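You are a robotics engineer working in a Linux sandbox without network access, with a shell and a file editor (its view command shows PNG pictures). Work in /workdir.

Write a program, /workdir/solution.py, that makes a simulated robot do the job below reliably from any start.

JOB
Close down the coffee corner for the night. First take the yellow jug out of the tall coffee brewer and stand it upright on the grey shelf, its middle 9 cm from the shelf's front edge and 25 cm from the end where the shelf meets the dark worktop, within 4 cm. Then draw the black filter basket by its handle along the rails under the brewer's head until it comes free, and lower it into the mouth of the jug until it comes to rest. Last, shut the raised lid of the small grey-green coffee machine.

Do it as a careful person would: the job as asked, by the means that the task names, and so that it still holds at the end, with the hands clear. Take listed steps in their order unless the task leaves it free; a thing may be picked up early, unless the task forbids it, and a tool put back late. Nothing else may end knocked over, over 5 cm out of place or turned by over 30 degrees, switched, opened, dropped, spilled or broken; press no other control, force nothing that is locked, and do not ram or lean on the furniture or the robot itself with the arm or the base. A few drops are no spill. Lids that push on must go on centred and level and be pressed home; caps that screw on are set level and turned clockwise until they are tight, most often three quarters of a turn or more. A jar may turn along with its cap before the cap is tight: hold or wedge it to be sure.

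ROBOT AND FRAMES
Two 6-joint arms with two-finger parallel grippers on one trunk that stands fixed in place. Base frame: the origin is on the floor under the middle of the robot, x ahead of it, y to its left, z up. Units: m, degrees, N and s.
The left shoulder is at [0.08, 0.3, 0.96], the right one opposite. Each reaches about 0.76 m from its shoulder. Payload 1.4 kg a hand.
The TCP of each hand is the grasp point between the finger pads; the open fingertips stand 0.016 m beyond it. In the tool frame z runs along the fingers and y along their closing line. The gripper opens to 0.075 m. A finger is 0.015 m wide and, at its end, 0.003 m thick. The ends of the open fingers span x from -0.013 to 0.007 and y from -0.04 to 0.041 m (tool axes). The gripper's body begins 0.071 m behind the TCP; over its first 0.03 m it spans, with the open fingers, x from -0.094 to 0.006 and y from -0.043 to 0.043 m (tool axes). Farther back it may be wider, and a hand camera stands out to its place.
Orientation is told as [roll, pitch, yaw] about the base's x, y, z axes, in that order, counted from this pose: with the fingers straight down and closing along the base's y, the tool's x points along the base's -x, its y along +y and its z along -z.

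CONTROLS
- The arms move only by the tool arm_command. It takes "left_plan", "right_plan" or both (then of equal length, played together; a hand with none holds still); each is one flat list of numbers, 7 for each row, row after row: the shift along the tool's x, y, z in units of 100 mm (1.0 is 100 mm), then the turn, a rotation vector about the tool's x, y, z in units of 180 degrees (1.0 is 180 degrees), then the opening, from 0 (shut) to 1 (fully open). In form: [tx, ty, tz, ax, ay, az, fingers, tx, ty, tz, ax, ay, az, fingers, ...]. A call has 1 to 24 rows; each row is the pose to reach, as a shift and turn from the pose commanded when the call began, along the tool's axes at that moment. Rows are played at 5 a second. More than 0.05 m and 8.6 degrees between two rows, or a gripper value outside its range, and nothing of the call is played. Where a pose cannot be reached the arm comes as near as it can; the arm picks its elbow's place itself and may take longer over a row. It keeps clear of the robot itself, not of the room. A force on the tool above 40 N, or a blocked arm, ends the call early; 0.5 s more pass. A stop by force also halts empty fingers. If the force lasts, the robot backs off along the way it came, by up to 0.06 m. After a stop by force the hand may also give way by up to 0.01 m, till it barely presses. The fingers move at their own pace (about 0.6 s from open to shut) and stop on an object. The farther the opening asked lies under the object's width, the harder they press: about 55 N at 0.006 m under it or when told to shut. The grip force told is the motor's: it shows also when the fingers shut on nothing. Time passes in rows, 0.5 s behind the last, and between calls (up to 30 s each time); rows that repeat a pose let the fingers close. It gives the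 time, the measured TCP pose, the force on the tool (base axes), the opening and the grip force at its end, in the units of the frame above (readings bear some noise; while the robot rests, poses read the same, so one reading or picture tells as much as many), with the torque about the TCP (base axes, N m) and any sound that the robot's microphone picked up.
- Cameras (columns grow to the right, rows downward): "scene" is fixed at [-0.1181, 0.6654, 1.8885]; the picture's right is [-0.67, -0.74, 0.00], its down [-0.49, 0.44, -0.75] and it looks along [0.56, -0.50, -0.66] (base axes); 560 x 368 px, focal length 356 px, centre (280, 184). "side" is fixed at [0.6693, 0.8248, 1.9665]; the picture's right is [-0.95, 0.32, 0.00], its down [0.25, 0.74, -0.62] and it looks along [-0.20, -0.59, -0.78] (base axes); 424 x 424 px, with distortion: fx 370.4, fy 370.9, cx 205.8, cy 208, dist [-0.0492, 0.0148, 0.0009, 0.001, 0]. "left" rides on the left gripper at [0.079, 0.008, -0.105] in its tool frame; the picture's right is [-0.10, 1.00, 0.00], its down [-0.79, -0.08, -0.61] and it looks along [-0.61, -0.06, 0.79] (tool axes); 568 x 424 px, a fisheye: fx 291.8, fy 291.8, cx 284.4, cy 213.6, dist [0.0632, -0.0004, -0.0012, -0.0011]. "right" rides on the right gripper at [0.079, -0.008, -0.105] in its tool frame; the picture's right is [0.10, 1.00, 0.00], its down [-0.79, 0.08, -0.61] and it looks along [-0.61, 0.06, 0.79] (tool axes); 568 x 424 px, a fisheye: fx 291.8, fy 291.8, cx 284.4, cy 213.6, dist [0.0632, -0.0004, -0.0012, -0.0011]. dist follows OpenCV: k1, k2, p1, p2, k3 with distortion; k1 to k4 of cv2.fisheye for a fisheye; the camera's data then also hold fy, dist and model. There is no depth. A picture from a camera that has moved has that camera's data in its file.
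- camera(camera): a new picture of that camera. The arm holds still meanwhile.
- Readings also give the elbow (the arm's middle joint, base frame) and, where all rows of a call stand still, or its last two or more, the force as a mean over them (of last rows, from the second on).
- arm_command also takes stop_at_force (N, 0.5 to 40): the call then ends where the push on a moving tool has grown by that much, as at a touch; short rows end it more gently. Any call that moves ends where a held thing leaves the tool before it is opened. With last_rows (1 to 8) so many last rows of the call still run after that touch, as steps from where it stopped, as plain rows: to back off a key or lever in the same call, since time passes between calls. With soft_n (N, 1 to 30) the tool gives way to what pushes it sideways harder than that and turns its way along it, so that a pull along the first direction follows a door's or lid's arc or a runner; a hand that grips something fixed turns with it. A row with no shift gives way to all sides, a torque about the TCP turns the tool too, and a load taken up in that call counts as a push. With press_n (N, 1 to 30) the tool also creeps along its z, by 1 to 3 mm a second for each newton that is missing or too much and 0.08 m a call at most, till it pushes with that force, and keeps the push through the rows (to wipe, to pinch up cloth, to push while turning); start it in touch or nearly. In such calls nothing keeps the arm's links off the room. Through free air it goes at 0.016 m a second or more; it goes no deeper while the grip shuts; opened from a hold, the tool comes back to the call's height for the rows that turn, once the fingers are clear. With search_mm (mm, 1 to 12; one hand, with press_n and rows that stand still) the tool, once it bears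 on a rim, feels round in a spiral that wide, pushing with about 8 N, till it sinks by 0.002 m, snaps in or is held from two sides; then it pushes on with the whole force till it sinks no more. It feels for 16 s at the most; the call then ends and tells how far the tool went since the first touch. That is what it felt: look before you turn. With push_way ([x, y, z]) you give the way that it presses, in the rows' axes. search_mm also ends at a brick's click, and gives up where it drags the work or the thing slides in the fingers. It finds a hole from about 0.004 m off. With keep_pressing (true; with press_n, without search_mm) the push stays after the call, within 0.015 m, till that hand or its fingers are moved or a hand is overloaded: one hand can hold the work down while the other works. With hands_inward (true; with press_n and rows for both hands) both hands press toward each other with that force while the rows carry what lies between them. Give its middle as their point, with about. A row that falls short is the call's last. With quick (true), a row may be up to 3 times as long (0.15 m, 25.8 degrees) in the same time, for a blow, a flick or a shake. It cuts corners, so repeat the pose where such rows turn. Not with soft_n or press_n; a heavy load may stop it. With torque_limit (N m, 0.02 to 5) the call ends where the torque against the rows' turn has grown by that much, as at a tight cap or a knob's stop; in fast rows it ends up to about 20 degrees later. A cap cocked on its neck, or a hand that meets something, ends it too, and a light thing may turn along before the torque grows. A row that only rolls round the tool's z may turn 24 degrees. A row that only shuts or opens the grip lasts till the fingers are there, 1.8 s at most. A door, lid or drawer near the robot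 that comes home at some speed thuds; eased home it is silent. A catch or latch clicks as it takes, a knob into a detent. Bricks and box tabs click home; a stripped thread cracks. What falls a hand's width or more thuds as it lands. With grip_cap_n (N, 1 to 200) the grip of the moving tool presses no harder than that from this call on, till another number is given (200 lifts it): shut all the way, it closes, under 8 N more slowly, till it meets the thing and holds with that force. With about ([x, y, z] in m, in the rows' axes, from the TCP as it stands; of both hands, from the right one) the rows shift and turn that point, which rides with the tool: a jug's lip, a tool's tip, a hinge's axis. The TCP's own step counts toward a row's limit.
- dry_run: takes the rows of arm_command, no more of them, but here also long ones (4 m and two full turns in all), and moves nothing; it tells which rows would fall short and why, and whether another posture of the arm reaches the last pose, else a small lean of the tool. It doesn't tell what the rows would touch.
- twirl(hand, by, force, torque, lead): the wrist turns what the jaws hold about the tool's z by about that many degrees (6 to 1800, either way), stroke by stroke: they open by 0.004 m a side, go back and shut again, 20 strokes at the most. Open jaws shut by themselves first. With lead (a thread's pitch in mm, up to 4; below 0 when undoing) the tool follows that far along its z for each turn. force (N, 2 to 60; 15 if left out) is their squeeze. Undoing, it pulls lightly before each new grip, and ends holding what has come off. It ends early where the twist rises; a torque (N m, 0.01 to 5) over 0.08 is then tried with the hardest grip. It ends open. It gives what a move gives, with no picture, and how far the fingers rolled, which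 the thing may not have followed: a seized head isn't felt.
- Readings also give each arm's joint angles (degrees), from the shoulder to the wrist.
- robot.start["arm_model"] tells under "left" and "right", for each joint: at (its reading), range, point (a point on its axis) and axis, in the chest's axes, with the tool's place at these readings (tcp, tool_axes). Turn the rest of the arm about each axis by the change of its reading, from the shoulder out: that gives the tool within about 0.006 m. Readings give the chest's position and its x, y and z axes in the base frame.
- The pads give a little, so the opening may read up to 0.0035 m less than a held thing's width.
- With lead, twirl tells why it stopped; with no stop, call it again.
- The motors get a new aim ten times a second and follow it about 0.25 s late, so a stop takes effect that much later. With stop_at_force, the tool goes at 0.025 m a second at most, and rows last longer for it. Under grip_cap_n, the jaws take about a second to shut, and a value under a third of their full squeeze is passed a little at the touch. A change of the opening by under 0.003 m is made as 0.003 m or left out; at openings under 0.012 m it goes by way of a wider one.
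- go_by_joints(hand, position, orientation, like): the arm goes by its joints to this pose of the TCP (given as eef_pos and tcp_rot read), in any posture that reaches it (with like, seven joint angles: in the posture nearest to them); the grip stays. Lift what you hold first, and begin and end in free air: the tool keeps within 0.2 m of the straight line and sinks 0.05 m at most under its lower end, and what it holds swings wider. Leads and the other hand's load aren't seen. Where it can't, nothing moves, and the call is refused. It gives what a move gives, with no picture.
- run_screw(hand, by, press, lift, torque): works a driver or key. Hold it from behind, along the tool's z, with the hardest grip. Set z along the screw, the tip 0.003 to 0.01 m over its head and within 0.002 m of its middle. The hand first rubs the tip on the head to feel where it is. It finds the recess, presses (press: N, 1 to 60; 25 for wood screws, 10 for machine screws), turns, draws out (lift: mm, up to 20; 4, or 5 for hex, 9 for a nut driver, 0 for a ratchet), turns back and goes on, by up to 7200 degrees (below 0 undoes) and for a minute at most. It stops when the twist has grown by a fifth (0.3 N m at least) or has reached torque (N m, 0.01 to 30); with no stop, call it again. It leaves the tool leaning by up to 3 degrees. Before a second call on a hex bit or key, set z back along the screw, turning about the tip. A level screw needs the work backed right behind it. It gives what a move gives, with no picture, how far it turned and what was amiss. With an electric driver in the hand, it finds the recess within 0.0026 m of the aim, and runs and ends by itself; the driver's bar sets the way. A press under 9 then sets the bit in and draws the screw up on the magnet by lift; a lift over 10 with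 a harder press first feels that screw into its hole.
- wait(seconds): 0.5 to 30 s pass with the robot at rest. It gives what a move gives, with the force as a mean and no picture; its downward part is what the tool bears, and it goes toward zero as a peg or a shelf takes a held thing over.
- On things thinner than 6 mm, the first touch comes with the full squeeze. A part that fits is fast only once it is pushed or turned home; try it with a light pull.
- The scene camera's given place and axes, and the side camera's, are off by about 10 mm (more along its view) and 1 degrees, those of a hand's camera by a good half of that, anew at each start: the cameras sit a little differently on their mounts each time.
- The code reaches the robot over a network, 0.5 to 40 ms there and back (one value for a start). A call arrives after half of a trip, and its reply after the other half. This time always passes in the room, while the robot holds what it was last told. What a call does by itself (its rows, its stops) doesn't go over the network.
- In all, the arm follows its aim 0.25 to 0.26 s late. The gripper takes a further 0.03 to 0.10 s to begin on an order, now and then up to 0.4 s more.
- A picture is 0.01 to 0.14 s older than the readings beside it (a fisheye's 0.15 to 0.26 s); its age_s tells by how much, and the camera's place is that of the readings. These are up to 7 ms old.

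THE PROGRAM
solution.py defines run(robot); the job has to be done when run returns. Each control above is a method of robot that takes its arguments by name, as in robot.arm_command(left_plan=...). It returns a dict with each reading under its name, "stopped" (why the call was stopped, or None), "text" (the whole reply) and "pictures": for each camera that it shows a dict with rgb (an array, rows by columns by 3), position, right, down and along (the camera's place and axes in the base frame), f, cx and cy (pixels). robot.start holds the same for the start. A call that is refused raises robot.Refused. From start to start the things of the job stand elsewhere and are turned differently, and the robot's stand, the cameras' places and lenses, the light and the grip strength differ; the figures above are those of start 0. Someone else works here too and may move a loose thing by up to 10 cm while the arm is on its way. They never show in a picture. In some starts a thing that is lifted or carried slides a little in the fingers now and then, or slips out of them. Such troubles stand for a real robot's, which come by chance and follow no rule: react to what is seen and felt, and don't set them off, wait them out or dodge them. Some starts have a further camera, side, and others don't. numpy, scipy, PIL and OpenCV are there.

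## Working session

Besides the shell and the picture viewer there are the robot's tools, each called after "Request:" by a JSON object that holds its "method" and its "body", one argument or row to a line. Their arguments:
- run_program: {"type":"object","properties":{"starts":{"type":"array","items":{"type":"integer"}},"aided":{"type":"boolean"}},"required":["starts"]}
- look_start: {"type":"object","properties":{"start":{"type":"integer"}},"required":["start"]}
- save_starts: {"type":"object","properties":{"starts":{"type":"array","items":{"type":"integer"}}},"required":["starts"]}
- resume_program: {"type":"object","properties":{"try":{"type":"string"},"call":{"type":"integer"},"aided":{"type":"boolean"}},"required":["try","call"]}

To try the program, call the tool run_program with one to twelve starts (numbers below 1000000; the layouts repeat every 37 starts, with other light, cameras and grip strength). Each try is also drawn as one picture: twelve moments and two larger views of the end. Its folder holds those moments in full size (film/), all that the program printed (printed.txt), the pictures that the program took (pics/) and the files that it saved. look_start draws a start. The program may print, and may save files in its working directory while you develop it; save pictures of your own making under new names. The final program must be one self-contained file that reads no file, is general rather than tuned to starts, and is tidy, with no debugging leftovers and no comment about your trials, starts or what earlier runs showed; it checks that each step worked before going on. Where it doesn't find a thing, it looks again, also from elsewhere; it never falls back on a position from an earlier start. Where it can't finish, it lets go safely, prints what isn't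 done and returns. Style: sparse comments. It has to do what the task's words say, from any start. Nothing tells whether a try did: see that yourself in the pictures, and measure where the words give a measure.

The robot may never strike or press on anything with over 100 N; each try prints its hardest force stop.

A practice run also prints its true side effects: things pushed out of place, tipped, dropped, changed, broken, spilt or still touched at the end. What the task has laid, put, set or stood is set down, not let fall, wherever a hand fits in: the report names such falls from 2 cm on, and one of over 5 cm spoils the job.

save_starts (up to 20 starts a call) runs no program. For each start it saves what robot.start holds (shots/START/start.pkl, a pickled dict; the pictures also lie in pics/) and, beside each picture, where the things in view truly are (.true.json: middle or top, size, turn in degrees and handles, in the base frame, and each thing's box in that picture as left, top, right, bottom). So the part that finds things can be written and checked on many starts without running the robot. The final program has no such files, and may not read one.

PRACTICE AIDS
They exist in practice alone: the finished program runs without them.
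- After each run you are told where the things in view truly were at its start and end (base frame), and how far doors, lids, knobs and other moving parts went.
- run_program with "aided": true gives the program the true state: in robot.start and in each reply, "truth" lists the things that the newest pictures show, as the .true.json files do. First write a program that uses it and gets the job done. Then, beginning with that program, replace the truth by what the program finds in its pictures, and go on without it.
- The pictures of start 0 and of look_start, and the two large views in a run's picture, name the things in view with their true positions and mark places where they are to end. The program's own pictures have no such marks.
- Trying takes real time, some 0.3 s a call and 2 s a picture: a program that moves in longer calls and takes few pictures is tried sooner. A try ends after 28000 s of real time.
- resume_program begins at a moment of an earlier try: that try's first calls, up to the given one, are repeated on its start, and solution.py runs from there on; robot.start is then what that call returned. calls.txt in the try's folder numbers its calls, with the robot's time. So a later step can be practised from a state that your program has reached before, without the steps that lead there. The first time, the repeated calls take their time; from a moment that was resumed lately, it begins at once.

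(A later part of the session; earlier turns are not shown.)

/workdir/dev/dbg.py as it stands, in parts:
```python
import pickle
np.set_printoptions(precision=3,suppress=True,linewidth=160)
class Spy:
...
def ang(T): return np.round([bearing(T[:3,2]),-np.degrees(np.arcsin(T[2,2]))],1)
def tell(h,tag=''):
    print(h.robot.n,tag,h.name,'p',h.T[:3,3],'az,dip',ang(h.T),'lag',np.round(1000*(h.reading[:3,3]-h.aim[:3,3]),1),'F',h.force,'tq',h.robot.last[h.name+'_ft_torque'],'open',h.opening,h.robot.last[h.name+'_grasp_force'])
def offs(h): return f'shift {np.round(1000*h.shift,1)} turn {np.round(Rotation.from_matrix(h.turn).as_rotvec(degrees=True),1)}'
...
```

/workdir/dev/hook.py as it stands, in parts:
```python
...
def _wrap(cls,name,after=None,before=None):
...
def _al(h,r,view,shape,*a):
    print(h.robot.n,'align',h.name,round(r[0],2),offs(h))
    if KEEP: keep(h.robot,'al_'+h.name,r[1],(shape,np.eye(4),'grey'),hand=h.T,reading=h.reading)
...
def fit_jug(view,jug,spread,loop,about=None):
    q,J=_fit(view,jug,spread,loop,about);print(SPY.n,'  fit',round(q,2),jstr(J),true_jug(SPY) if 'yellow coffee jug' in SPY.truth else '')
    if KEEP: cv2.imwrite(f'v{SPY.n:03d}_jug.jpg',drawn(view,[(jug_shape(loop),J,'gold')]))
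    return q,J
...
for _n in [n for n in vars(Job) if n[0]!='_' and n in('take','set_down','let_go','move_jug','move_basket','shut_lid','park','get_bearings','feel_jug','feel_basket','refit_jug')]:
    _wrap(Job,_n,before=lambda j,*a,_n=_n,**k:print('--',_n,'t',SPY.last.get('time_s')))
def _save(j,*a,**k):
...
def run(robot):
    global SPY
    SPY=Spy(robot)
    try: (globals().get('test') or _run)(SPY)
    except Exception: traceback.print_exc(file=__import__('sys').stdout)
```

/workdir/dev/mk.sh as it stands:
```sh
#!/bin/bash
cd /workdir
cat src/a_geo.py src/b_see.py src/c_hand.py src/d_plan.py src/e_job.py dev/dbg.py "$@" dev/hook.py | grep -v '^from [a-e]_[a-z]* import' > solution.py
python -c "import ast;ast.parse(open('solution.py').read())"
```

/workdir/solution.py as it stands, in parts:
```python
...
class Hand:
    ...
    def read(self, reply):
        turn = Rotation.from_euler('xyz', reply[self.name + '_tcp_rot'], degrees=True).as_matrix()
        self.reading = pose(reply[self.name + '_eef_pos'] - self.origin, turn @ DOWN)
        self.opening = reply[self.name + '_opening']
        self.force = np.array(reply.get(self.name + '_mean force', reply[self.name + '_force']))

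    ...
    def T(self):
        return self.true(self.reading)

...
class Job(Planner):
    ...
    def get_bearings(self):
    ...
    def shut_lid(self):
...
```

```bash
cd /workdir; cat src/c_hand.py; cat src/d_plan.py
```

```text
from b_see import *


class Hand:
    """One arm. Its readings are off a little; the offset is learnt anew from each look at the corner."""

    def __init__(self, robot, name, origin):
        self.robot, self.name, self.origin = robot, name, origin
        self.side = 1 if name == 'left' else -1
        self.base = np.array([0.06, 0.3 * self.side, 0.96]) - origin
        self.shift, self.turn = np.zeros(3), np.eye(3)
        self.read(robot.start)
        self.aim, self.grip, self.load, self.way_out, self.clicked = self.reading, self.opening, None, [], False
        self.mount_match, self.mount = camera_mount(robot.start['pictures'][name], self.side, self.opening)

    def read(self, reply):
        turn = Rotation.from_euler('xyz', reply[self.name + '_tcp_rot'], degrees=True).as_matrix()
        self.reading = pose(reply[self.name + '_eef_pos'] - self.origin, turn @ DOWN)
        self.opening = reply[self.name + '_opening']
        self.force = np.array(reply.get(self.name + '_mean force', reply[self.name + '_force']))

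    @property
    def T(self):
        return self.true(self.reading)

    def near_base(self, azimuth):
        return tool(self.base + 0.26 * heading(azimuth) + 0.19 * Z, azimuth, 50)

    def true(self, reading):
        return pose(reading[:3, 3] + self.shift, self.turn @ reading[:3, :3])

    def as_read(self, T):
        reading = np.array(T)
        reading[..., :3, :3], reading[..., :3, 3] = self.turn.T @ T[..., :3, :3], T[..., :3, 3] - self.shift
        return reading

    def commands(self, poses, load):
        return self.as_read(poses) if load is None else braced(self.base, self.as_read(poses), load)

    def room_left(self, poses, load=None):
        return posture(self.base, self.commands(poses, load))[0]

    def balls(self, poses, opening):
        """The fingers, and the rest of the arm, as balls."""
        joints = posture(self.base + self.shift, poses)[1]
        return placed(poses, finger_balls(opening)), np.concatenate([placed(poses, palm_balls(opening)), arm_balls(joints)], 1)

    def play(self, aims, **options):
        for first in range(0, len(aims), 24):
            rows = inverse(self.aim) @ aims[first:first + 24]
            plan = np.c_[10 * rows[:, :3, 3], Rotation.from_matrix(rows[:, :3, :3]).as_rotvec() / np.pi,
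                         np.full(len(rows), min(self.grip / FULL_OPENING, 1))]
            reply = self.robot.arm_command(**{self.name + '_plan': plan.ravel().tolist()}, **options)
            self.read(reply)
            self.clicked |= 'click' in reply['text']
            stopped = reply['stopped'] or ('out of reach' in reply['text'] and 'out of reach')
            self.aim = self.reading if stopped else aims[first:first + 24][-1]
            if stopped:
                raise Setback(f'the {self.name} arm was stopped ({stopped})')

    def command(self, way, step=0.02, turn=5, rest=2, **options):
        aims = between([self.aim, *way], step, turn)
        self.play(np.concatenate([aims] + [aims[-1:]] * rest), **options)

    def move(self, *way, **pace):
        self.command(self.commands(np.array(way), self.load), **pace)

    def settle(self, target, within=0.002):
        """Works off the friction and sag that keep the tool from its target."""
        wanted = self.as_read(target)
        for _ in range(2):
            distance, angle = gap(self.reading, wanted)
            if distance > 0.03 or angle > 8:
                raise Setback(f'the {self.name} hand is held up')
            if distance < within and angle < 500 * within:
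                return
            shift, turn = (wanted - self.reading)[:3, 3], wanted[:3, :3] @ self.reading[:3, :3].T
            self.command([pose(self.aim[:3, 3] + shift, turn @ self.aim[:3, :3])])

        self.grip = opening
        self.play(np.array([self.aim] * 4))

    def look(self):
        view = Camera(self.robot.camera(camera=self.name)['pictures'][self.name], self.mount)
        for part in hand_parts(self.side, self.opening):
            view.blot(part)
        return view.at(self.T @ self.mount)

    def align(self, view, shape, spread=(0.007, 0.03)):
        """Learns the readings' offset from where the corner shows in a picture; gives the match and the corrected view."""
        match, fitted = locate(shape, view, view.grey, np.repeat(spread, 3), self.T[:3, 3])
        if match < 0.4:
            return match, view
        T = fitted.T @ inverse(self.mount)
        self.shift, self.turn = T[:3, 3] - self.reading[:3, 3], T[:3, :3] @ self.reading[:3, :3].T
        return match, fitted
from c_hand import *

TURNS = np.arange(-150, 151, 10)


def loop_grips(deep):
    """Grips on the upright bar of the jug's handle, in the jug's frame: deep ones, or with the fingertips only."""
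    asides = range(-110, 111, 10) if deep else [sign * aside for aside in range(90, 121, 4) for sign in (1, -1)]
    for aside, dip, height in itertools.product(asides, (0, 10, 20), (0.125, 0.09)):
        T = tool((LOOP_R, 0, height), 180 + aside, dip) @ pose((0.006 if deep else -0.006) * Z)
        way, opening = [backed(T, 0.08), T], 0.05 if abs(aside) < 50 else 0.038 if deep else 0.03
        poses = between(way, 0.01)
        room = clearance(placed(poses, np.r_[palm_balls(opening), finger_balls(opening)]), to_jug).min()
        if room > (0.002 if deep else -0.002):
            yield Grip(way, opening, (0.011, 0.019), min(room, 0.008) + 0.1 * height - 0.0001 * dip - 0.005 * (not deep))


def rim_grips():
    """Slanting pinches on the jug's wall, good enough to turn it where it stands. The steeper, the firmer."""
    for angle, side, (dip, merit) in itertools.product(range(0, 360, 10), (1, -1), ((15, -0.02), (20, 0), (25, 0.005), (35, 0.01))):
        s, c = np.sin(np.radians(dip)), np.cos(np.radians(dip))
        depth, azimuth = 0.05 * s, angle - 90 * side
        tip, rear = 0.016 * c + 0.008 * s, 0.016 * c - 0.006 * s - depth * c / s
        radius = (JUG_R + np.sqrt((JUG_R - JUG_WALL) ** 2 - (tip - rear) ** 2 / 4)) / 2
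        T = tool(radius * heading(angle) - (tip + rear) / 2 * heading(azimuth) + (JUG_H - depth + 0.016 * s + 0.006 * c) * Z, azimuth, dip)
        if clearance(placed(T[None], finger_balls(0.036)), to_jug_loop)[0] > 0.015:
            yield Grip([shifted(backed(T, 0.09), 0.01 * Z), shifted(backed(T, 0.03), 0.007 * Z), T], 0.036, (0.003, 0.02), merit)


def basket_grips():
    """Grips on the basket's handle, in the basket's frame: from both sides, or from above and below."""
    poses = [(tool((-0.122, 0, -0.002), 0, dip), 0.002 - 0.0001 * abs(dip - 5)) for dip in range(-20, 21, 5)]
    poses += [(tool((-0.126, 0, 0), aside, 0, roll), -0.00002 * abs(aside)) for aside in range(-60, 61, 10) for roll in (90, -90)]
    return [Grip([backed(T, 0.055), T], 0.048, (0.01, 0.028), merit) for T, merit in poses]


def strung(*corners, step=0.03):
    return between([pose(p) for p in corners], step)[:, :3, 3]


class Planner:
    """What is known of the room, and ways for the hands through it."""

    def __init__(self, hands):
        self.hands, self.lid, self.basket, self.jug = hands, 60, pose(BASKET_HOME), None

    def other(self, hand):
        return self.hands[self.hands[0] is hand]

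    def home(self, hand):
        return hand.near_base(bearing(JUG_GOAL - hand.base) + 25 if hand.side > 0 else -35)

    def leeway(self, hand, poses, opening, load=None, touching=None):
        """For each tool pose, the room to the arm's limits and the gap to the nearest obstacle."""
        room = hand.room_left(poses, load)
        gaps, usable = np.full(len(poses), -1.0), room > 0
        if not usable.any():
            return room, gaps
        own = np.concatenate(hand.balls(poses[usable], opening), 1)
        held = own[:, :0] if load is None else placed(poses[usable] @ load.frame, load.balls)
        balls = np.concatenate([own, held], 1)
        found = [clearance(own, to_floors), clearance(balls, to_furniture)]
        for name, distance, frame in (('lid', to_lid, lid_pose(self.lid)), ('basket', to_basket, self.basket), ('jug', to_jug, self.jug)):
            if frame is not None and name not in (touching, load and load.name):
                found.append(clearance(balls, distance, frame))
        other = self.other(hand)
        centres = other.balls(self.home(other)[None], 0.04)[1][0, :, :3]
        found.append(clearance(balls, lambda P: KDTree(centres).query(P, distance_upper_bound=0.15)[0] - 0.045))
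        gaps[usable] = np.min(found, 0)
        return room, gaps

    def route(self, hand, goal):
        """A way for an empty hand: straight if that is free, else by way of one or two other poses."""
        start, opening = hand.T, max(hand.opening, hand.grip)
        room, gaps = self.leeway(hand, np.array([start, goal]), opening)
        ends = np.array([start[:3, 3], goal[:3, 3]])

        def free(A, B):
            poses = between([A, B], 0.015, 6)
            away = norm(poses[:, None, :3, 3] - ends)
            has_room, has_gap = self.leeway(hand, poses, opening)
            needed = np.minimum((gaps - 0.004 + 0.1 * away).min(1), 0.025)
            return bool(has_room.min() > min(4, room.min() - 1) and np.all(has_gap > needed))

        if free(start, goal):
            return [goal]
        random, line = np.random.default_rng(0), between([start, start, goal], 0.01)
        vias = []
        for scale in np.linspace(0.3, 1.6, 500):
            T = line[random.integers(len(line))]
            vias.append(pose(T[:3, 3] + scale * random.normal(0, 0.08, 3), rot(unit(random.normal(size=3)), scale * 25) @ T[:3, :3]))
        has_room, has_gap = self.leeway(hand, np.array(vias), opening)
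        vias = [T for T, good in zip(vias, (has_room > 10) & (has_gap > 0.03)) if good]
        vias.sort(key=lambda T: sum(np.dot(gap(T, end), (1, 0.003)) ** 2 for end in (start, goal)))
        firsts, lasts = [], []
        for T in vias[:120]:
            there, on = free(start, T), free(T, goal)
            if there and on:
                return [T, goal]
            firsts, lasts = firsts + [T] * there, lasts + [T] * on
        return next(([A, B, goal] for A in firsts[:12] for B in lasts[:12] if free(A, B)), None)

    def usable_grips(self, name, grips, least, count):
        """For each hand, the best grips that it can take where the thing is now, as (score, hand, grip)."""
        choices = []
        for hand in self.hands:
            found = []
            for grip in grips:
                ends = getattr(self, name) @ np.array(grip.way)
                if hand.room_left(ends).min() > 8:
                    room, gaps = self.leeway(hand, between([ends[0], *ends], 0.02), grip.opening, touching=name)
                    if room.min() > 8 and gaps.min() > least:
                        found.append((min(gaps.min(), 0.02) + 0.0003 * min(room.min(), 25) + grip.merit, hand, grip))
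            choices += sorted(found, key=lambda choice: -choice[0])[:count]
        return choices

    def strain(self, hand, poses, opening, load=None, touching=None):
        room, gaps = self.leeway(hand, poses, opening, load, touching)
        strain = np.maximum(1 - gaps / 0.025, 0) ** 2 + np.maximum(1 - room / 25, 0) ** 2
        return np.where((room > 5) & (gaps > 0.002), strain, np.inf)

    def steer(self, hand, grip, load, yaw, places, final_cost):
        """Takes a held thing upright through the places, turning it as the arm needs; gives the cost and its poses."""
        def turned(spots):
            frames = np.tile(np.array([pose(R=rot(Z, yaw + turn)) for turn in TURNS]), (len(spots), 1, 1))
            frames[:, :3, 3] = np.repeat(spots, len(TURNS), 0)
            return frames

        ending = final_cost(yaw + TURNS) + self.strain(hand, turned(places[-1:]) @ grip.way[0], grip.opening, touching=load.name)
        if np.isinf(ending.min()):
            return np.inf, None
        spots, index = np.unique(places, axis=0, return_inverse=True)
        strains = self.strain(hand, turned(spots) @ inverse(load.frame), 0.02, load).reshape(len(spots), -1)
        total, came = np.where(TURNS == 0, 0, np.inf), []
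        for costs in (strains / np.bincount(index.ravel())[:, None] ** 0.5)[index.ravel()]:
            options = np.array([np.r_[np.inf, total[:-1]] + 0.02, total, np.r_[total[1:], np.inf] + 0.02])
            total = options.min(0) + costs
            came.append(options.argmin(0) - 1)
        total = total + ending
        if np.isinf(total.min()):
            return np.inf, None
        ks = [total.argmin()]
        for steps in came[::-1]:
            ks.append(ks[-1] + steps[ks[-1]])
        turns = np.convolve(np.pad(TURNS[ks[::-1]], 1, 'edge'), np.ones(3) / 3, 'valid')[1:]
        return total.min(), [pose(place, rot(Z, yaw + turn)) for place, turn in zip(places, turns)]

    def best_carry(self, name, choices, make_load, places, final_cost=np.zeros_like):
        """Of the (score, hand, grip) choices, the one with the cheapest carry: the cost, hand, grip and the thing's poses."""
        best, yaw = (np.inf, None, None, None), bearing(getattr(self, name)[:3, 0])
        for score, hand, grip in choices:
            cost, frames = self.steer(hand, grip, make_load(grip.way[-1]), yaw, places, final_cost)
            if cost - 200 * score < best[0]:
                best = cost - 200 * score, hand, grip, frames
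        return best
```

```bash
cd /workdir; cat src/e_job.py
```

```text
from d_plan import *

FORCES = (12, 18, 24, 30)
STANDING = [0.006, 0.006, 0.001, 0.004, 0.004, 0.1]
HELD = [0.004, 0.004, 0.006, 0.05, 0.05, 0.05]


class Job(Planner):
    def __init__(self, robot):
        pictures = [picture for name, picture in robot.start['pictures'].items() if name in ('scene', 'side')]
        origin = max((find_corner(Camera(picture), np.array([0.43, 0.56, SHELF_HEIGHT]), 0.3) for picture in pictures), key=lambda fit: fit[0])[1]
        origin[2] = SHELF_HEIGHT
        super().__init__([Hand(robot, name, origin) for name in ('left', 'right')])
        self.busy, self.jug_sure = None, False

    def room(self):
        return corner_shape(self.lid, self.basket is not None and self.basket[2, 3] > 0.3, self.jug)

    def see(self, hand):
        return hand.align(hand.look(), self.room())[1]

    def get_bearings(self):
        for hand in self.hands:
            hand.move(shifted(hand.T, (-0.02, 0, 0.07)), step=0.03, rest=0)
            for aside in (0, 15, -15):
                hand.move(hand.near_base(bearing((0.15, -0.62, 0) - hand.base) + aside), step=0.03, turn=7)
                view = hand.look()
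                if hand.align(view, self.room(), (0.02, 0.03))[0] > 0.5:
                    break
            else:
                raise Setback('the coffee corner is not to be seen')
            hand.move(self.home(hand), step=0.035, turn=8, rest=0)

    def go(self, hand, goal):
        """Takes an empty hand to a pose in free air, once the other is out of the way."""
        if self.busy not in (None, hand):
            self.park()
        way = self.route(hand, goal)
        if way is None:
            raise Setback(f'the {hand.name} hand has no free way')
        self.busy = hand
        hand.move(*way, step=0.03, turn=7)

    def park(self):
        if self.busy:
            self.go(self.busy, self.home(self.busy))
            self.busy = None

    def vantages(self, place):
        hands = sorted(self.hands, key=lambda hand: norm(hand.base - place))
        for azimuth, distance in zip((20, -20, 40, -40, 0, 0), (0.2, 0.2, 0.24, 0.24, 0.2, 0.26)):
            poses = [tool((*place[:2], 0.1 + 0.004 * dip) - distance * heading(azimuth), azimuth, dip) for dip in (42, 35, 28)]
            yield from itertools.islice(((hand, T) for hand in hands for T in poses if self.strain(hand, T[None], FULL_OPENING)[0] < 0.4), 1)

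    def sight_jug(self, view, around, span):
        foot = spot_jug(view, around, span)[1]
        match, jug = fit_jug(view, pose(foot), [0.008, 0.008, 0.001, 0.004, 0.004, 0.001], False)
        return jug[:3, 3] if match > 0.45 else None

    def survey(self):
        """Finds the standing jug and its handle, from two sides at least."""
        places = [np.array([0.12, BREWER_Y, 0]), JUG_GOAL]
        if self.jug is not None:
            places.sort(key=lambda place: norm(place - self.jug[:3, 3]))
        for place in places:
            sightings = []
            for hand, T in self.vantages(place):
                self.go(hand, T)
                view = self.see(hand)
                foot = self.sight_jug(view, place, 0.2)
                if foot is None:
                    continue
                sightings = [seen for seen in sightings if norm(seen[0] - foot) < 0.015]
                sightings.append((foot, loop_votes(view, pose(foot), corner_shape(self.lid))))
                if len(sightings) > 1:
                    foot, votes = (np.mean(column, 0) for column in zip(*sightings))
                    foot[2] = ground(foot)
                    self.jug, self.jug_sure = pose(foot, rot(Z, loop_bearing(votes))), True
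                    return
        raise Setback('the jug is not to be found standing')

    def refit_jug(self, view):
        match, jug = fit_jug(view, self.jug, STANDING, True)
        distance, angle = gap(jug, self.jug)
        if match < 0.42 or distance > 0.02 or angle > 20:
            raise Setback('the jug is not where it was')
        self.jug = pose([*jug[:2, 3], ground(jug[:3, 3])], rot(Z, bearing(jug[:3, 0])))

    def take(self, hand, name, grip, refit):
        hand.grip = grip.opening
        self.go(hand, getattr(self, name) @ grip.way[0])
        refit(self.see(hand))
        way = getattr(self, name) @ np.array(grip.way)
        hand.way_out = grip.way[-2::-1] and [inverse(grip.way[-1]) @ T for T in grip.way[-2::-1]]
        for T in way:
            hand.move(T, step=0.012)
            hand.settle(T)
        hand.set_grip(0)
        if not grip.width[0] < hand.opening < grip.width[1]:
            raise Setback(f'the fingers missed the {name}')

    def let_go(self, hand, opening):
        hand.load = None
        hand.set_grip(opening)
        way, hand.way_out = [hand.T @ T for T in hand.way_out], []
        if way:
            hand.move(*way, step=0.012)

    def feel_jug(self, hand):
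        """Learns from a picture how the jug sits in the hand."""
        match, jug = fit_jug(hand.look(), hand.T @ hand.load.frame, HELD, True, inverse(hand.load.frame)[:3, 3])
        if match < 0.42:
            raise Setback('the jug is not in the hand')
        hand.load = hand.load._replace(frame=inverse(hand.T) @ jug)

    def bear(self, hand, frames, **pace):
        hand.move(*(np.array(frames) @ inverse(hand.load.frame)), **pace)

    def set_down(self, hand, frame):
        """Lowers what is held till the hand no longer sags under it."""
        T, load = frame @ inverse(hand.load.frame), hand.load
        hand.move(T, step=0.005, rest=0)
        hand.load = None
        for _ in range(4):
            hand.move(T, step=0.004, turn=1)
            sag = T[2, 3] - hand.T[2, 3]
            if sag < 0.006:
                return
            T = shifted(T, -sag * Z)
        hand.load = load
        raise Setback(f'the {load.name} finds no support')

    def plan_jug(self):
        """A carry to the goal if a hand can make it; else a turn of the jug that brings its handle to the front."""
        foot, deep = self.jug[:3, 3], list(loop_grips(True))
        corners = [foot + 0.015 * Z, JUG_GOAL + 0.03 * Z, JUG_GOAL + 0.015 * Z]
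        if foot[1] < MACHINE_Y:
            corners[1:1] = (-0.04, 0.3 * foot[1] + 0.7 * (BREWER_Y + 0.03), 0.06), (-0.04, -0.5, 0.06)
        _, hand, grip, frames = self.best_carry('jug', self.usable_grips('jug', deep, 0.012, 5), jug_load, strung(*corners))
        if hand:
            aim = JUG_GOAL - 0.013 * frames[-1][:3, 0] - frames[-1][:3, 3]
            return hand, grip, frames[:-1] + [shifted(frames[-1], aim * [1, 1, 0])]
        out, rest = np.array([(0.045, BREWER_Y + 0.005, 0), (0.07, BREWER_Y + 0.005, 0)] if foot[1] < MACHINE_Y else [JUG_GOAL] * 2) + (foot[2] + 0.007) * Z
        places = np.r_[strung(foot + 0.007 * Z, out, step=0.02), [out] * 9, [rest] * 2]
        choices = self.usable_grips('jug', [*deep, *loop_grips(False), *rim_grips()], 0.004, 20)
        _, hand, grip, frames = self.best_carry('jug', choices, jug_load, places, lambda yaw: 0.1 * np.maximum(abs(wrap(yaw - 150)) - 15, 0))
        if hand:
            return hand, grip, frames
        raise Setback('no hand can get at the jug')

    def move_jug(self):
        hand, grip, frames = self.plan_jug()
        self.jug_sure = False
        try:
            self.take(hand, 'jug', grip, self.refit_jug)
            hand.load = jug_load(inverse(self.jug) @ hand.T)
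            self.feel_jug(hand)
            lifted = shifted(self.jug, (frames[0][2, 3] - self.jug[2, 3]) * Z)
            self.bear(hand, [lifted], step=0.005, turn=1)
            hand.settle(lifted @ inverse(hand.load.frame), 0.006)
            self.bear(hand, frames, step=0.016, turn=4)
            self.feel_jug(hand)
            end = frames[-1].copy()
            end[2, 3] = ground(end[:3, 3])
            self.set_down(hand, end)
            self.jug = end
        finally:
            self.let_go(hand, grip.opening)
        self.refit_jug(self.see(hand))
        self.jug_sure = True

    def jug_error(self):
        return norm(carry(self.jug, 0.013 * X) - JUG_GOAL)

    def shelve_jug(self):
        for _ in range(8):
            if not self.jug_sure:
                self.survey()
            if self.jug_error() < 0.02:
                return
            self.move_jug()
        raise Setback('the jug does not get to its place')

    def plan_basket(self):
        out = BASKET_HOME - 0.145 * X
        low, mouth = out - 0.04 * Z, self.jug[:3, 3] + JUG_H * Z

        def can_draw(hand, grip):
            poses = between([pose(p) @ grip.way[-1] for p in (BASKET_HOME, out, low)], 0.01)
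            return np.isfinite(self.strain(hand, poses, 0.02, touching='basket')).all()

        choices = [choice for choice in self.usable_grips('basket', basket_grips(), 0.004, 40) if can_draw(*choice[1:])]
        places = strung(low, (-0.04, -0.65, 0.33), (-0.02, -0.45, 0.3), mouth + 0.11 * Z, mouth + 0.012 * Z)
        _, hand, grip, frames = self.best_carry('basket', choices[:6] + choices[-3:], basket_load, places)
        if not hand:
            raise Setback('no hand can carry the basket')
        return hand, grip, [pose(BASKET_HOME), pose(out), pose(low)], frames

    def move_basket(self):
        hand, grip, draw, frames = self.plan_basket()
        self.take(hand, 'basket', grip, lambda view: None)
        hand.load = basket_load(inverse(self.basket) @ hand.T)
        hand.look()
        self.bear(hand, draw[1:2], step=0.008)
        self.basket = None
        hand.look()
        self.bear(hand, draw[2:], step=0.008)
        hand.look()
        self.bear(hand, frames[:-3], step=0.016, turn=4)
        self.see(hand)
        self.other(hand).look()
        end = pose(self.jug[:3, 3] + JUG_H * Z, frames[-1][:3, :3])
        self.bear(hand, [shifted(end, 0.09 * Z)])
        hand.settle(shifted(end, 0.09 * Z) @ inverse(hand.load.frame))
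        self.bear(hand, [shifted(end, 0.02 * Z)], step=0.008)
        self.other(hand).look()
        self.set_down(hand, end)
        self.other(hand).look()
        self.let_go(hand, grip.opening)
        self.basket = end
        self.other(hand).look()

    def lid_way(self, hand, azimuth):
        """Closed fingers over the lid's tab and down along its arc. They point up a little, more where the reach is short."""
        way = []
        for angle, lift in [(self.lid, 0.014)] + [(angle, -0.003) for angle in np.linspace(self.lid, 0, 9)]:
            edge = carry(lid_pose(angle), TAB_EDGE) + lift * Z
            poses = np.array([tool(edge, azimuth, dip) @ pose((-0.007, 0, 0.02 - angle / 3000)) for dip in range(-6, -36, -1)])
            way.append(poses[np.argmax(hand.room_left(poses) > 7)])
        return np.array([shifted(way[0], -0.08 * heading(azimuth))] + way)

    def press(self, hand, T, force):
        """Winds the soft arm up against what lies under the fingers and eases off again, all in one call."""
        shares = np.r_[np.linspace(0.1, 1, 10), 1, 1, np.linspace(0.9, 0, 10), 0]
        hand.play(np.concatenate([hand.commands(T[None], Load('push', np.eye(4), None, (0, 0, -0.02), -force * share)) for share in shares]))

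    def shut_lid(self):
        options = []
        for hand, azimuth in itertools.product(self.hands, range(-40, 41, 5)):
            way = self.lid_way(hand, azimuth)
            if self.leeway(hand, way, 0.014, touching='lid')[1].min() > 0.022:
                options.append((way[2, 2, 2] + 0.002 * abs(azimuth), hand, azimuth))
        if not options:
            raise Setback('no hand reaches the lid')
        _, hand, azimuth = min(options, key=lambda option: option[0])
        hand.grip = 0.014
        self.go(hand, self.lid_way(hand, azimuth)[0])
        self.see(hand)
        way, hand.clicked = self.lid_way(hand, azimuth), False
        hand.move(*way[:2], step=0.012)
        hand.move(*way[2:], step=0.007, turn=2)
        for force in FORCES:
            if not hand.clicked:
                self.press(hand, way[-1], force)
        hand.move(shifted(way[-1], 0.02 * Z), shifted(way[-1], 0.03 * Z - 0.11 * heading(azimuth)), step=0.015)
        self.lid = 0
        self.see(hand)


def run(robot):
    job = Job(robot)
    job.get_bearings()
    job.shelve_jug()
    job.move_basket()
    job.shut_lid()
    job.park()
```

```bash
cd /workdir; sed -n 92,150p src/b_see.py; cat dev/p2.py; cat dev/mm.py; cat dev/t4.py; cat dev/lay.py
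```

```text
    def rod(self, p, q, radius, shade):
        points = p + np.subtract(q, p) * self.shares(norm(np.subtract(q, p)))[:, None]
        for kind in (self.LEFT, self.RIGHT):
            self.add(points, unit(np.subtract(q, p)), 0, 0, radius, shade, kind)

    def block(self, lo, hi, frame=np.eye(4), inset=0.0015):
        self.boxes.append((inverse(frame), np.add(lo, inset), np.subtract(hi, inset)))

    def box(self, lo, hi, shade, radius=0, frame=np.eye(4)):
        centre, half, R = carry(frame, np.add(lo, hi) / 2), np.subtract(hi, lo) / 2 - radius, frame[:3, :3]
        for i, u, v in itertools.product(range(3), (-1, 1), (-1, 1)):
            j, k = (i + 1) % 3, (i + 2) % 3
            middle = centre + u * half[j] * R[:, j] + v * half[k] * R[:, k]
            if half[i] > 0.004:
                self.line(middle - half[i] * R[:, i], middle + half[i] * R[:, i], u * R[:, j], shade, v * R[:, k], radius)
        self.block(lo, hi, frame, 0.0015 + 0.3 * radius)

    def ring(self, centre, size, axis, shade, face=None, radius=0, facing=None):
        angles = 2 * np.pi * self.shares(max(2 * np.pi * size, 12 * self.step))[:, None]
        first = unit(np.cross(axis, [0.1, 1, 0.2]))
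        out = np.cos(angles) * first + np.sin(angles) * np.cross(axis, first)
        a = out if facing is None else facing
        self.add(centre + (size - radius) * out, np.cross(axis, out), a, a if face is None else face, radius, shade,
                 self.MARK if face is None else self.CORNER)

    def drum(self, x, y, z0, z1, r0, r1, shade, foot=False, top=False, radius=0):
        share = self.shares(z1 - z0)
        for kind in (self.LEFT, self.RIGHT):
            self.add([x, y, z0] + (z1 - z0) * share[:, None] * Z, Z, (r1 - r0) / (z1 - z0) * X, 0, r0 + (r1 - r0) * share, shade, kind)
        if foot:
            self.ring((x, y, z0 + radius), r0, Z, shade, -Z, radius)
        if top:
            self.ring((x, y, z1 - radius), r1, Z, shade, Z, radius)
        self.drums.append((x, y, z0 + 0.002 + 0.6 * radius, z1 - 0.002, r0 - 0.002, r1 - 0.002))

    def hidden(self, eye, points):
        ray = points - eye
        reach, hidden = np.inf if self.plain else 1 - 0.004 / norm(ray), np.zeros(ray.shape[:-1], bool)
        for frame, lo, hi in self.boxes:
            start, d = carry(frame, eye), ray @ frame[:3, :3].T + 1e-12
            t0, t1 = (lo - start) / d, (hi - start) / d
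            enter, leave = np.minimum(t0, t1).max(-1), np.maximum(t0, t1).min(-1)
            hidden |= (enter < leave) & (leave > 0) & (enter < reach)
        for x, y, z0, z1, r0, r1 in self.drums:
            start, flat, rise = eye[:2] - [x, y], ray[..., :2], ray[..., 2] + 1e-12
            t0, t1 = (z0 - eye[2]) / rise, (z1 - eye[2]) / rise
            enter, leave = np.maximum(np.minimum(t0, t1), 0), np.minimum(np.maximum(t0, t1), reach)
            t = np.clip(-(flat @ start) / (dot(flat, flat) + 1e-12), enter, leave)
            hidden |= (enter < leave) & (norm(start + t[..., None] * flat) < r0 + (r1 - r0) * (eye[2] + t * rise - z0) / (z1 - z0))
        return hidden

    def seen(self, camera):
        """The visible outline: points, their pixels, outward normals in the picture and shades."""
        core, along, a, b = np.split(self.edges[:, :12], 4, 1)
        radius, shade, kind = self.edges[:, 12:].T
        ray, curved = core - camera.eye, kind >= self.LEFT
        out = unit(np.cross(along, ray))
        out *= np.where(curved, np.where(kind == self.LEFT, 1, -1), np.sign(dot(out, a + b)))[:, None]
def test(robot):
    j=restore('010_start9/state062.pkl');hand=j.hands[1];az=10
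    hand.grip=.014
    j.go(hand,j.lid_way(hand,az)[0]);j.see(hand)
    way=j.lid_way(hand,az)
    way=way[:7]+[tool((.108,MACHINE_Y,.345),az,4),tool((.094,MACHINE_Y,.312),az,3)]
    hand.move(*way[:2],step=.012);hand.move(*way[2:],step=.008,turn=3)
    for F in (13,16,19,22,26,30,34):
        fs=F*np.r_[np.linspace(.1,1,10),1,1,1,np.linspace(.9,.1,9),.1,.1]
        aims=np.array([hand.commands(way[-1][None],Load('push',np.eye(4),None,(0,0,-.02),-f))[0] for f in fs])
        print('F',F,'low',aims[10][:3,3],ang(aims[10]),posture(hand.base,aims)[0].min())
        try: hand.play(aims)
        except Setback as e: print(e)
        tell(hand)
        hand.look();print(robot.truth['coffee pad machine lid']['now'],robot.truth['coffee pad machine']['centre'])
    hand.move(way[-1],shifted(backed(way[-1],.1),.02*Z),step=.012);j.lid=0;j.see(hand)
import sys,glob,cv2
sys.path.insert(0,'/workdir/dev')
from mont import mont
cols,sc=int(sys.argv[1]),float(sys.argv[2]);fs=[f for p in sys.argv[3:] for f in sorted(glob.glob('/workdir/runs/'+p))]
ims=[cv2.imread(f) for f in fs]
ims=[i[::-1,::-1] if '/pics/' in f and ('left' in f or 'right' in f) else i for i,f in zip(ims,fs)]
w=max(i.shape[1] for i in ims);ims=[cv2.resize(i,None,fx=w/i.shape[1],fy=w/i.shape[1]) for i in ims]
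mont(ims,'/workdir/dev/m.png',cols,sc,[f.split('/')[3][4:]+' '+f.split('/')[-1][:-4] for f in fs])
from st2 import *
import e_job
from e_job import *
np.set_printoptions(precision=2,suppress=True)
def ang(T): return np.round([bearing(T[:3,2]),-np.degrees(np.arcsin(T[2,2]))]).astype(int).tolist()
for s,(o,J,yaw) in enumerate(layouts()):
    if len(sys.argv)>1 and str(s) not in sys.argv: continue
    P=Job.__new__(Job);Planner.__init__(P,[fake('left',o),fake('right',o)]);P.busy=None;print(s,o[:2]-[.44,.67],yaw,end=': ');t0=time.time()
    for h in P.hands:
        h.reading=P.home(h)
        def mv(*way,h=h,**k):
            print(h.name[0]+str(len(way)),end=' ');h.reading=way[-1]
        h.move=mv
    try:
        for h,T in itertools.islice(P.vantages(np.array([.12,BREWER_Y,0])),2): print(ang(T),end='');P.go(h,T)
        P.jug=J
        while P.jug_error()>.02:
            h,g,fr=P.plan_jug();h.opening=h.grip=g.opening;print('|',end='');P.go(h,P.jug@g.way[0]);P.jug=fr[-1].copy();P.jug[2,3]=ground(P.jug[:3,3]);h.reading=P.jug@g.way[0]
        for h,T in itertools.islice(P.vantages(JUG_GOAL),1): print(ang(T),end='');P.go(h,T)
        h,g,dr,fr=P.plan_basket();print('|B',ang(g.way[-1]),round(bearing(fr[-1][:3,0])-bearing(P.jug[:3,0])),end='');P.go(h,P.basket@g.way[0]);P.basket=fr[-1];h.reading=P.basket@g.way[0]
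        options=[]
        for hand, azimuth in itertools.product(P.hands, range(-40, 41, 10)):
            way = P.lid_way(hand, azimuth)
            options.append((P.strain(hand, np.array(way), 0, touching='lid').sum() + 3 * way[2][2, 2], hand, azimuth))
        cost, hand, azimuth = min(options, key=lambda option: option[0]);way=P.lid_way(hand,azimuth)
        print('|L',round(cost,1),ang(way[2]),ang(way[-1]),end='');P.go(hand,way[0]);P.lid=0;hand.reading=shifted(backed(way[-1],.1),.02*Z);P.park()
    except Setback as e: print('!!',e,end='')
    print(round(time.time()-t0,1))
import sys,json,glob,pickle;sys.path.insert(0,'/workdir/src')
from a_geo import *
def layouts():
    out=[]
    for s in range(37):
        T={t['name']:t for f in glob.glob(f'/workdir/shots/{s}/pics/*.true.json') for t in json.load(open(f))['things']}
        o=np.array(T['coffee shelf']['top'])+[-.11,.37,0];j=T['yellow coffee jug']
        c=np.array(j['centre'])-.026*heading(j['yaw'])-o;c[2]=PLATE_Z
        out.append((o,pose(c,rot(Z,j['yaw'])),j['yaw']))
    return out
```

```bash
cd /workdir; cat > dev/p3.py <<'E'
def test(robot):
    global FORCES
    FORCES=(6,9,12,15,18,21,24,27,30)
    _wrap(Job,'press',lambda j,r,h,T,F:print('F',F,h.clicked,np.round(1000*(h.T[:3,3]-T[:3,3])),ang(T)))
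    j=Job(robot);j.get_bearings()
    j.shut_lid()
E
python - <<'E'
import re
s=open('/workdir/dev/dbg.py').read()
s=s.replace("import pickle\n","import pickle,builtins\nLOG=open('log.txt','w',buffering=1)\ndef log(*a): builtins.print(*a,file=LOG)\ndef print(*a,**k): log(*a);builtins.print(*a)\n",1)
s=s.replace("    print(h.robot.n,tag,h.name","    log(h.robot.n,tag,h.name")
open('/workdir/dev/dbg.py','w').write(s)
s=open('/workdir/dev/hook.py').read()
s=s.replace("print(h.robot.n,'align'","log(h.robot.n,'align'").replace(";print(SPY.n,'  fit'",";log(SPY.n,'  fit'").replace("**k:print('--',_n","**k:log('--',_n").replace("traceback.print_exc(file=__import__('sys').stdout)","print(traceback.format_exc())")
open('/workdir/dev/hook.py','w').write(s)
E
dev/mk.sh dev/p3.py; tail -5 solution.py; ls runs/014_start9; nproc
```

```text
def run(robot):
    global SPY
    SPY=Spy(robot)
    try: (globals().get('test') or _run)(SPY)
    except Exception: print(traceback.format_exc())
calls.txt
film
film.png
pics
printed.txt
solution.py
state008.pkl
v003_al_left.jpg
v003_al_left.pkl
v003_lk_left.jpg
v003_lk_left.pkl
v007_al_right.jpg
v007_al_right.pkl
v007_lk_right.jpg
v007_lk_right.pkl
2
```

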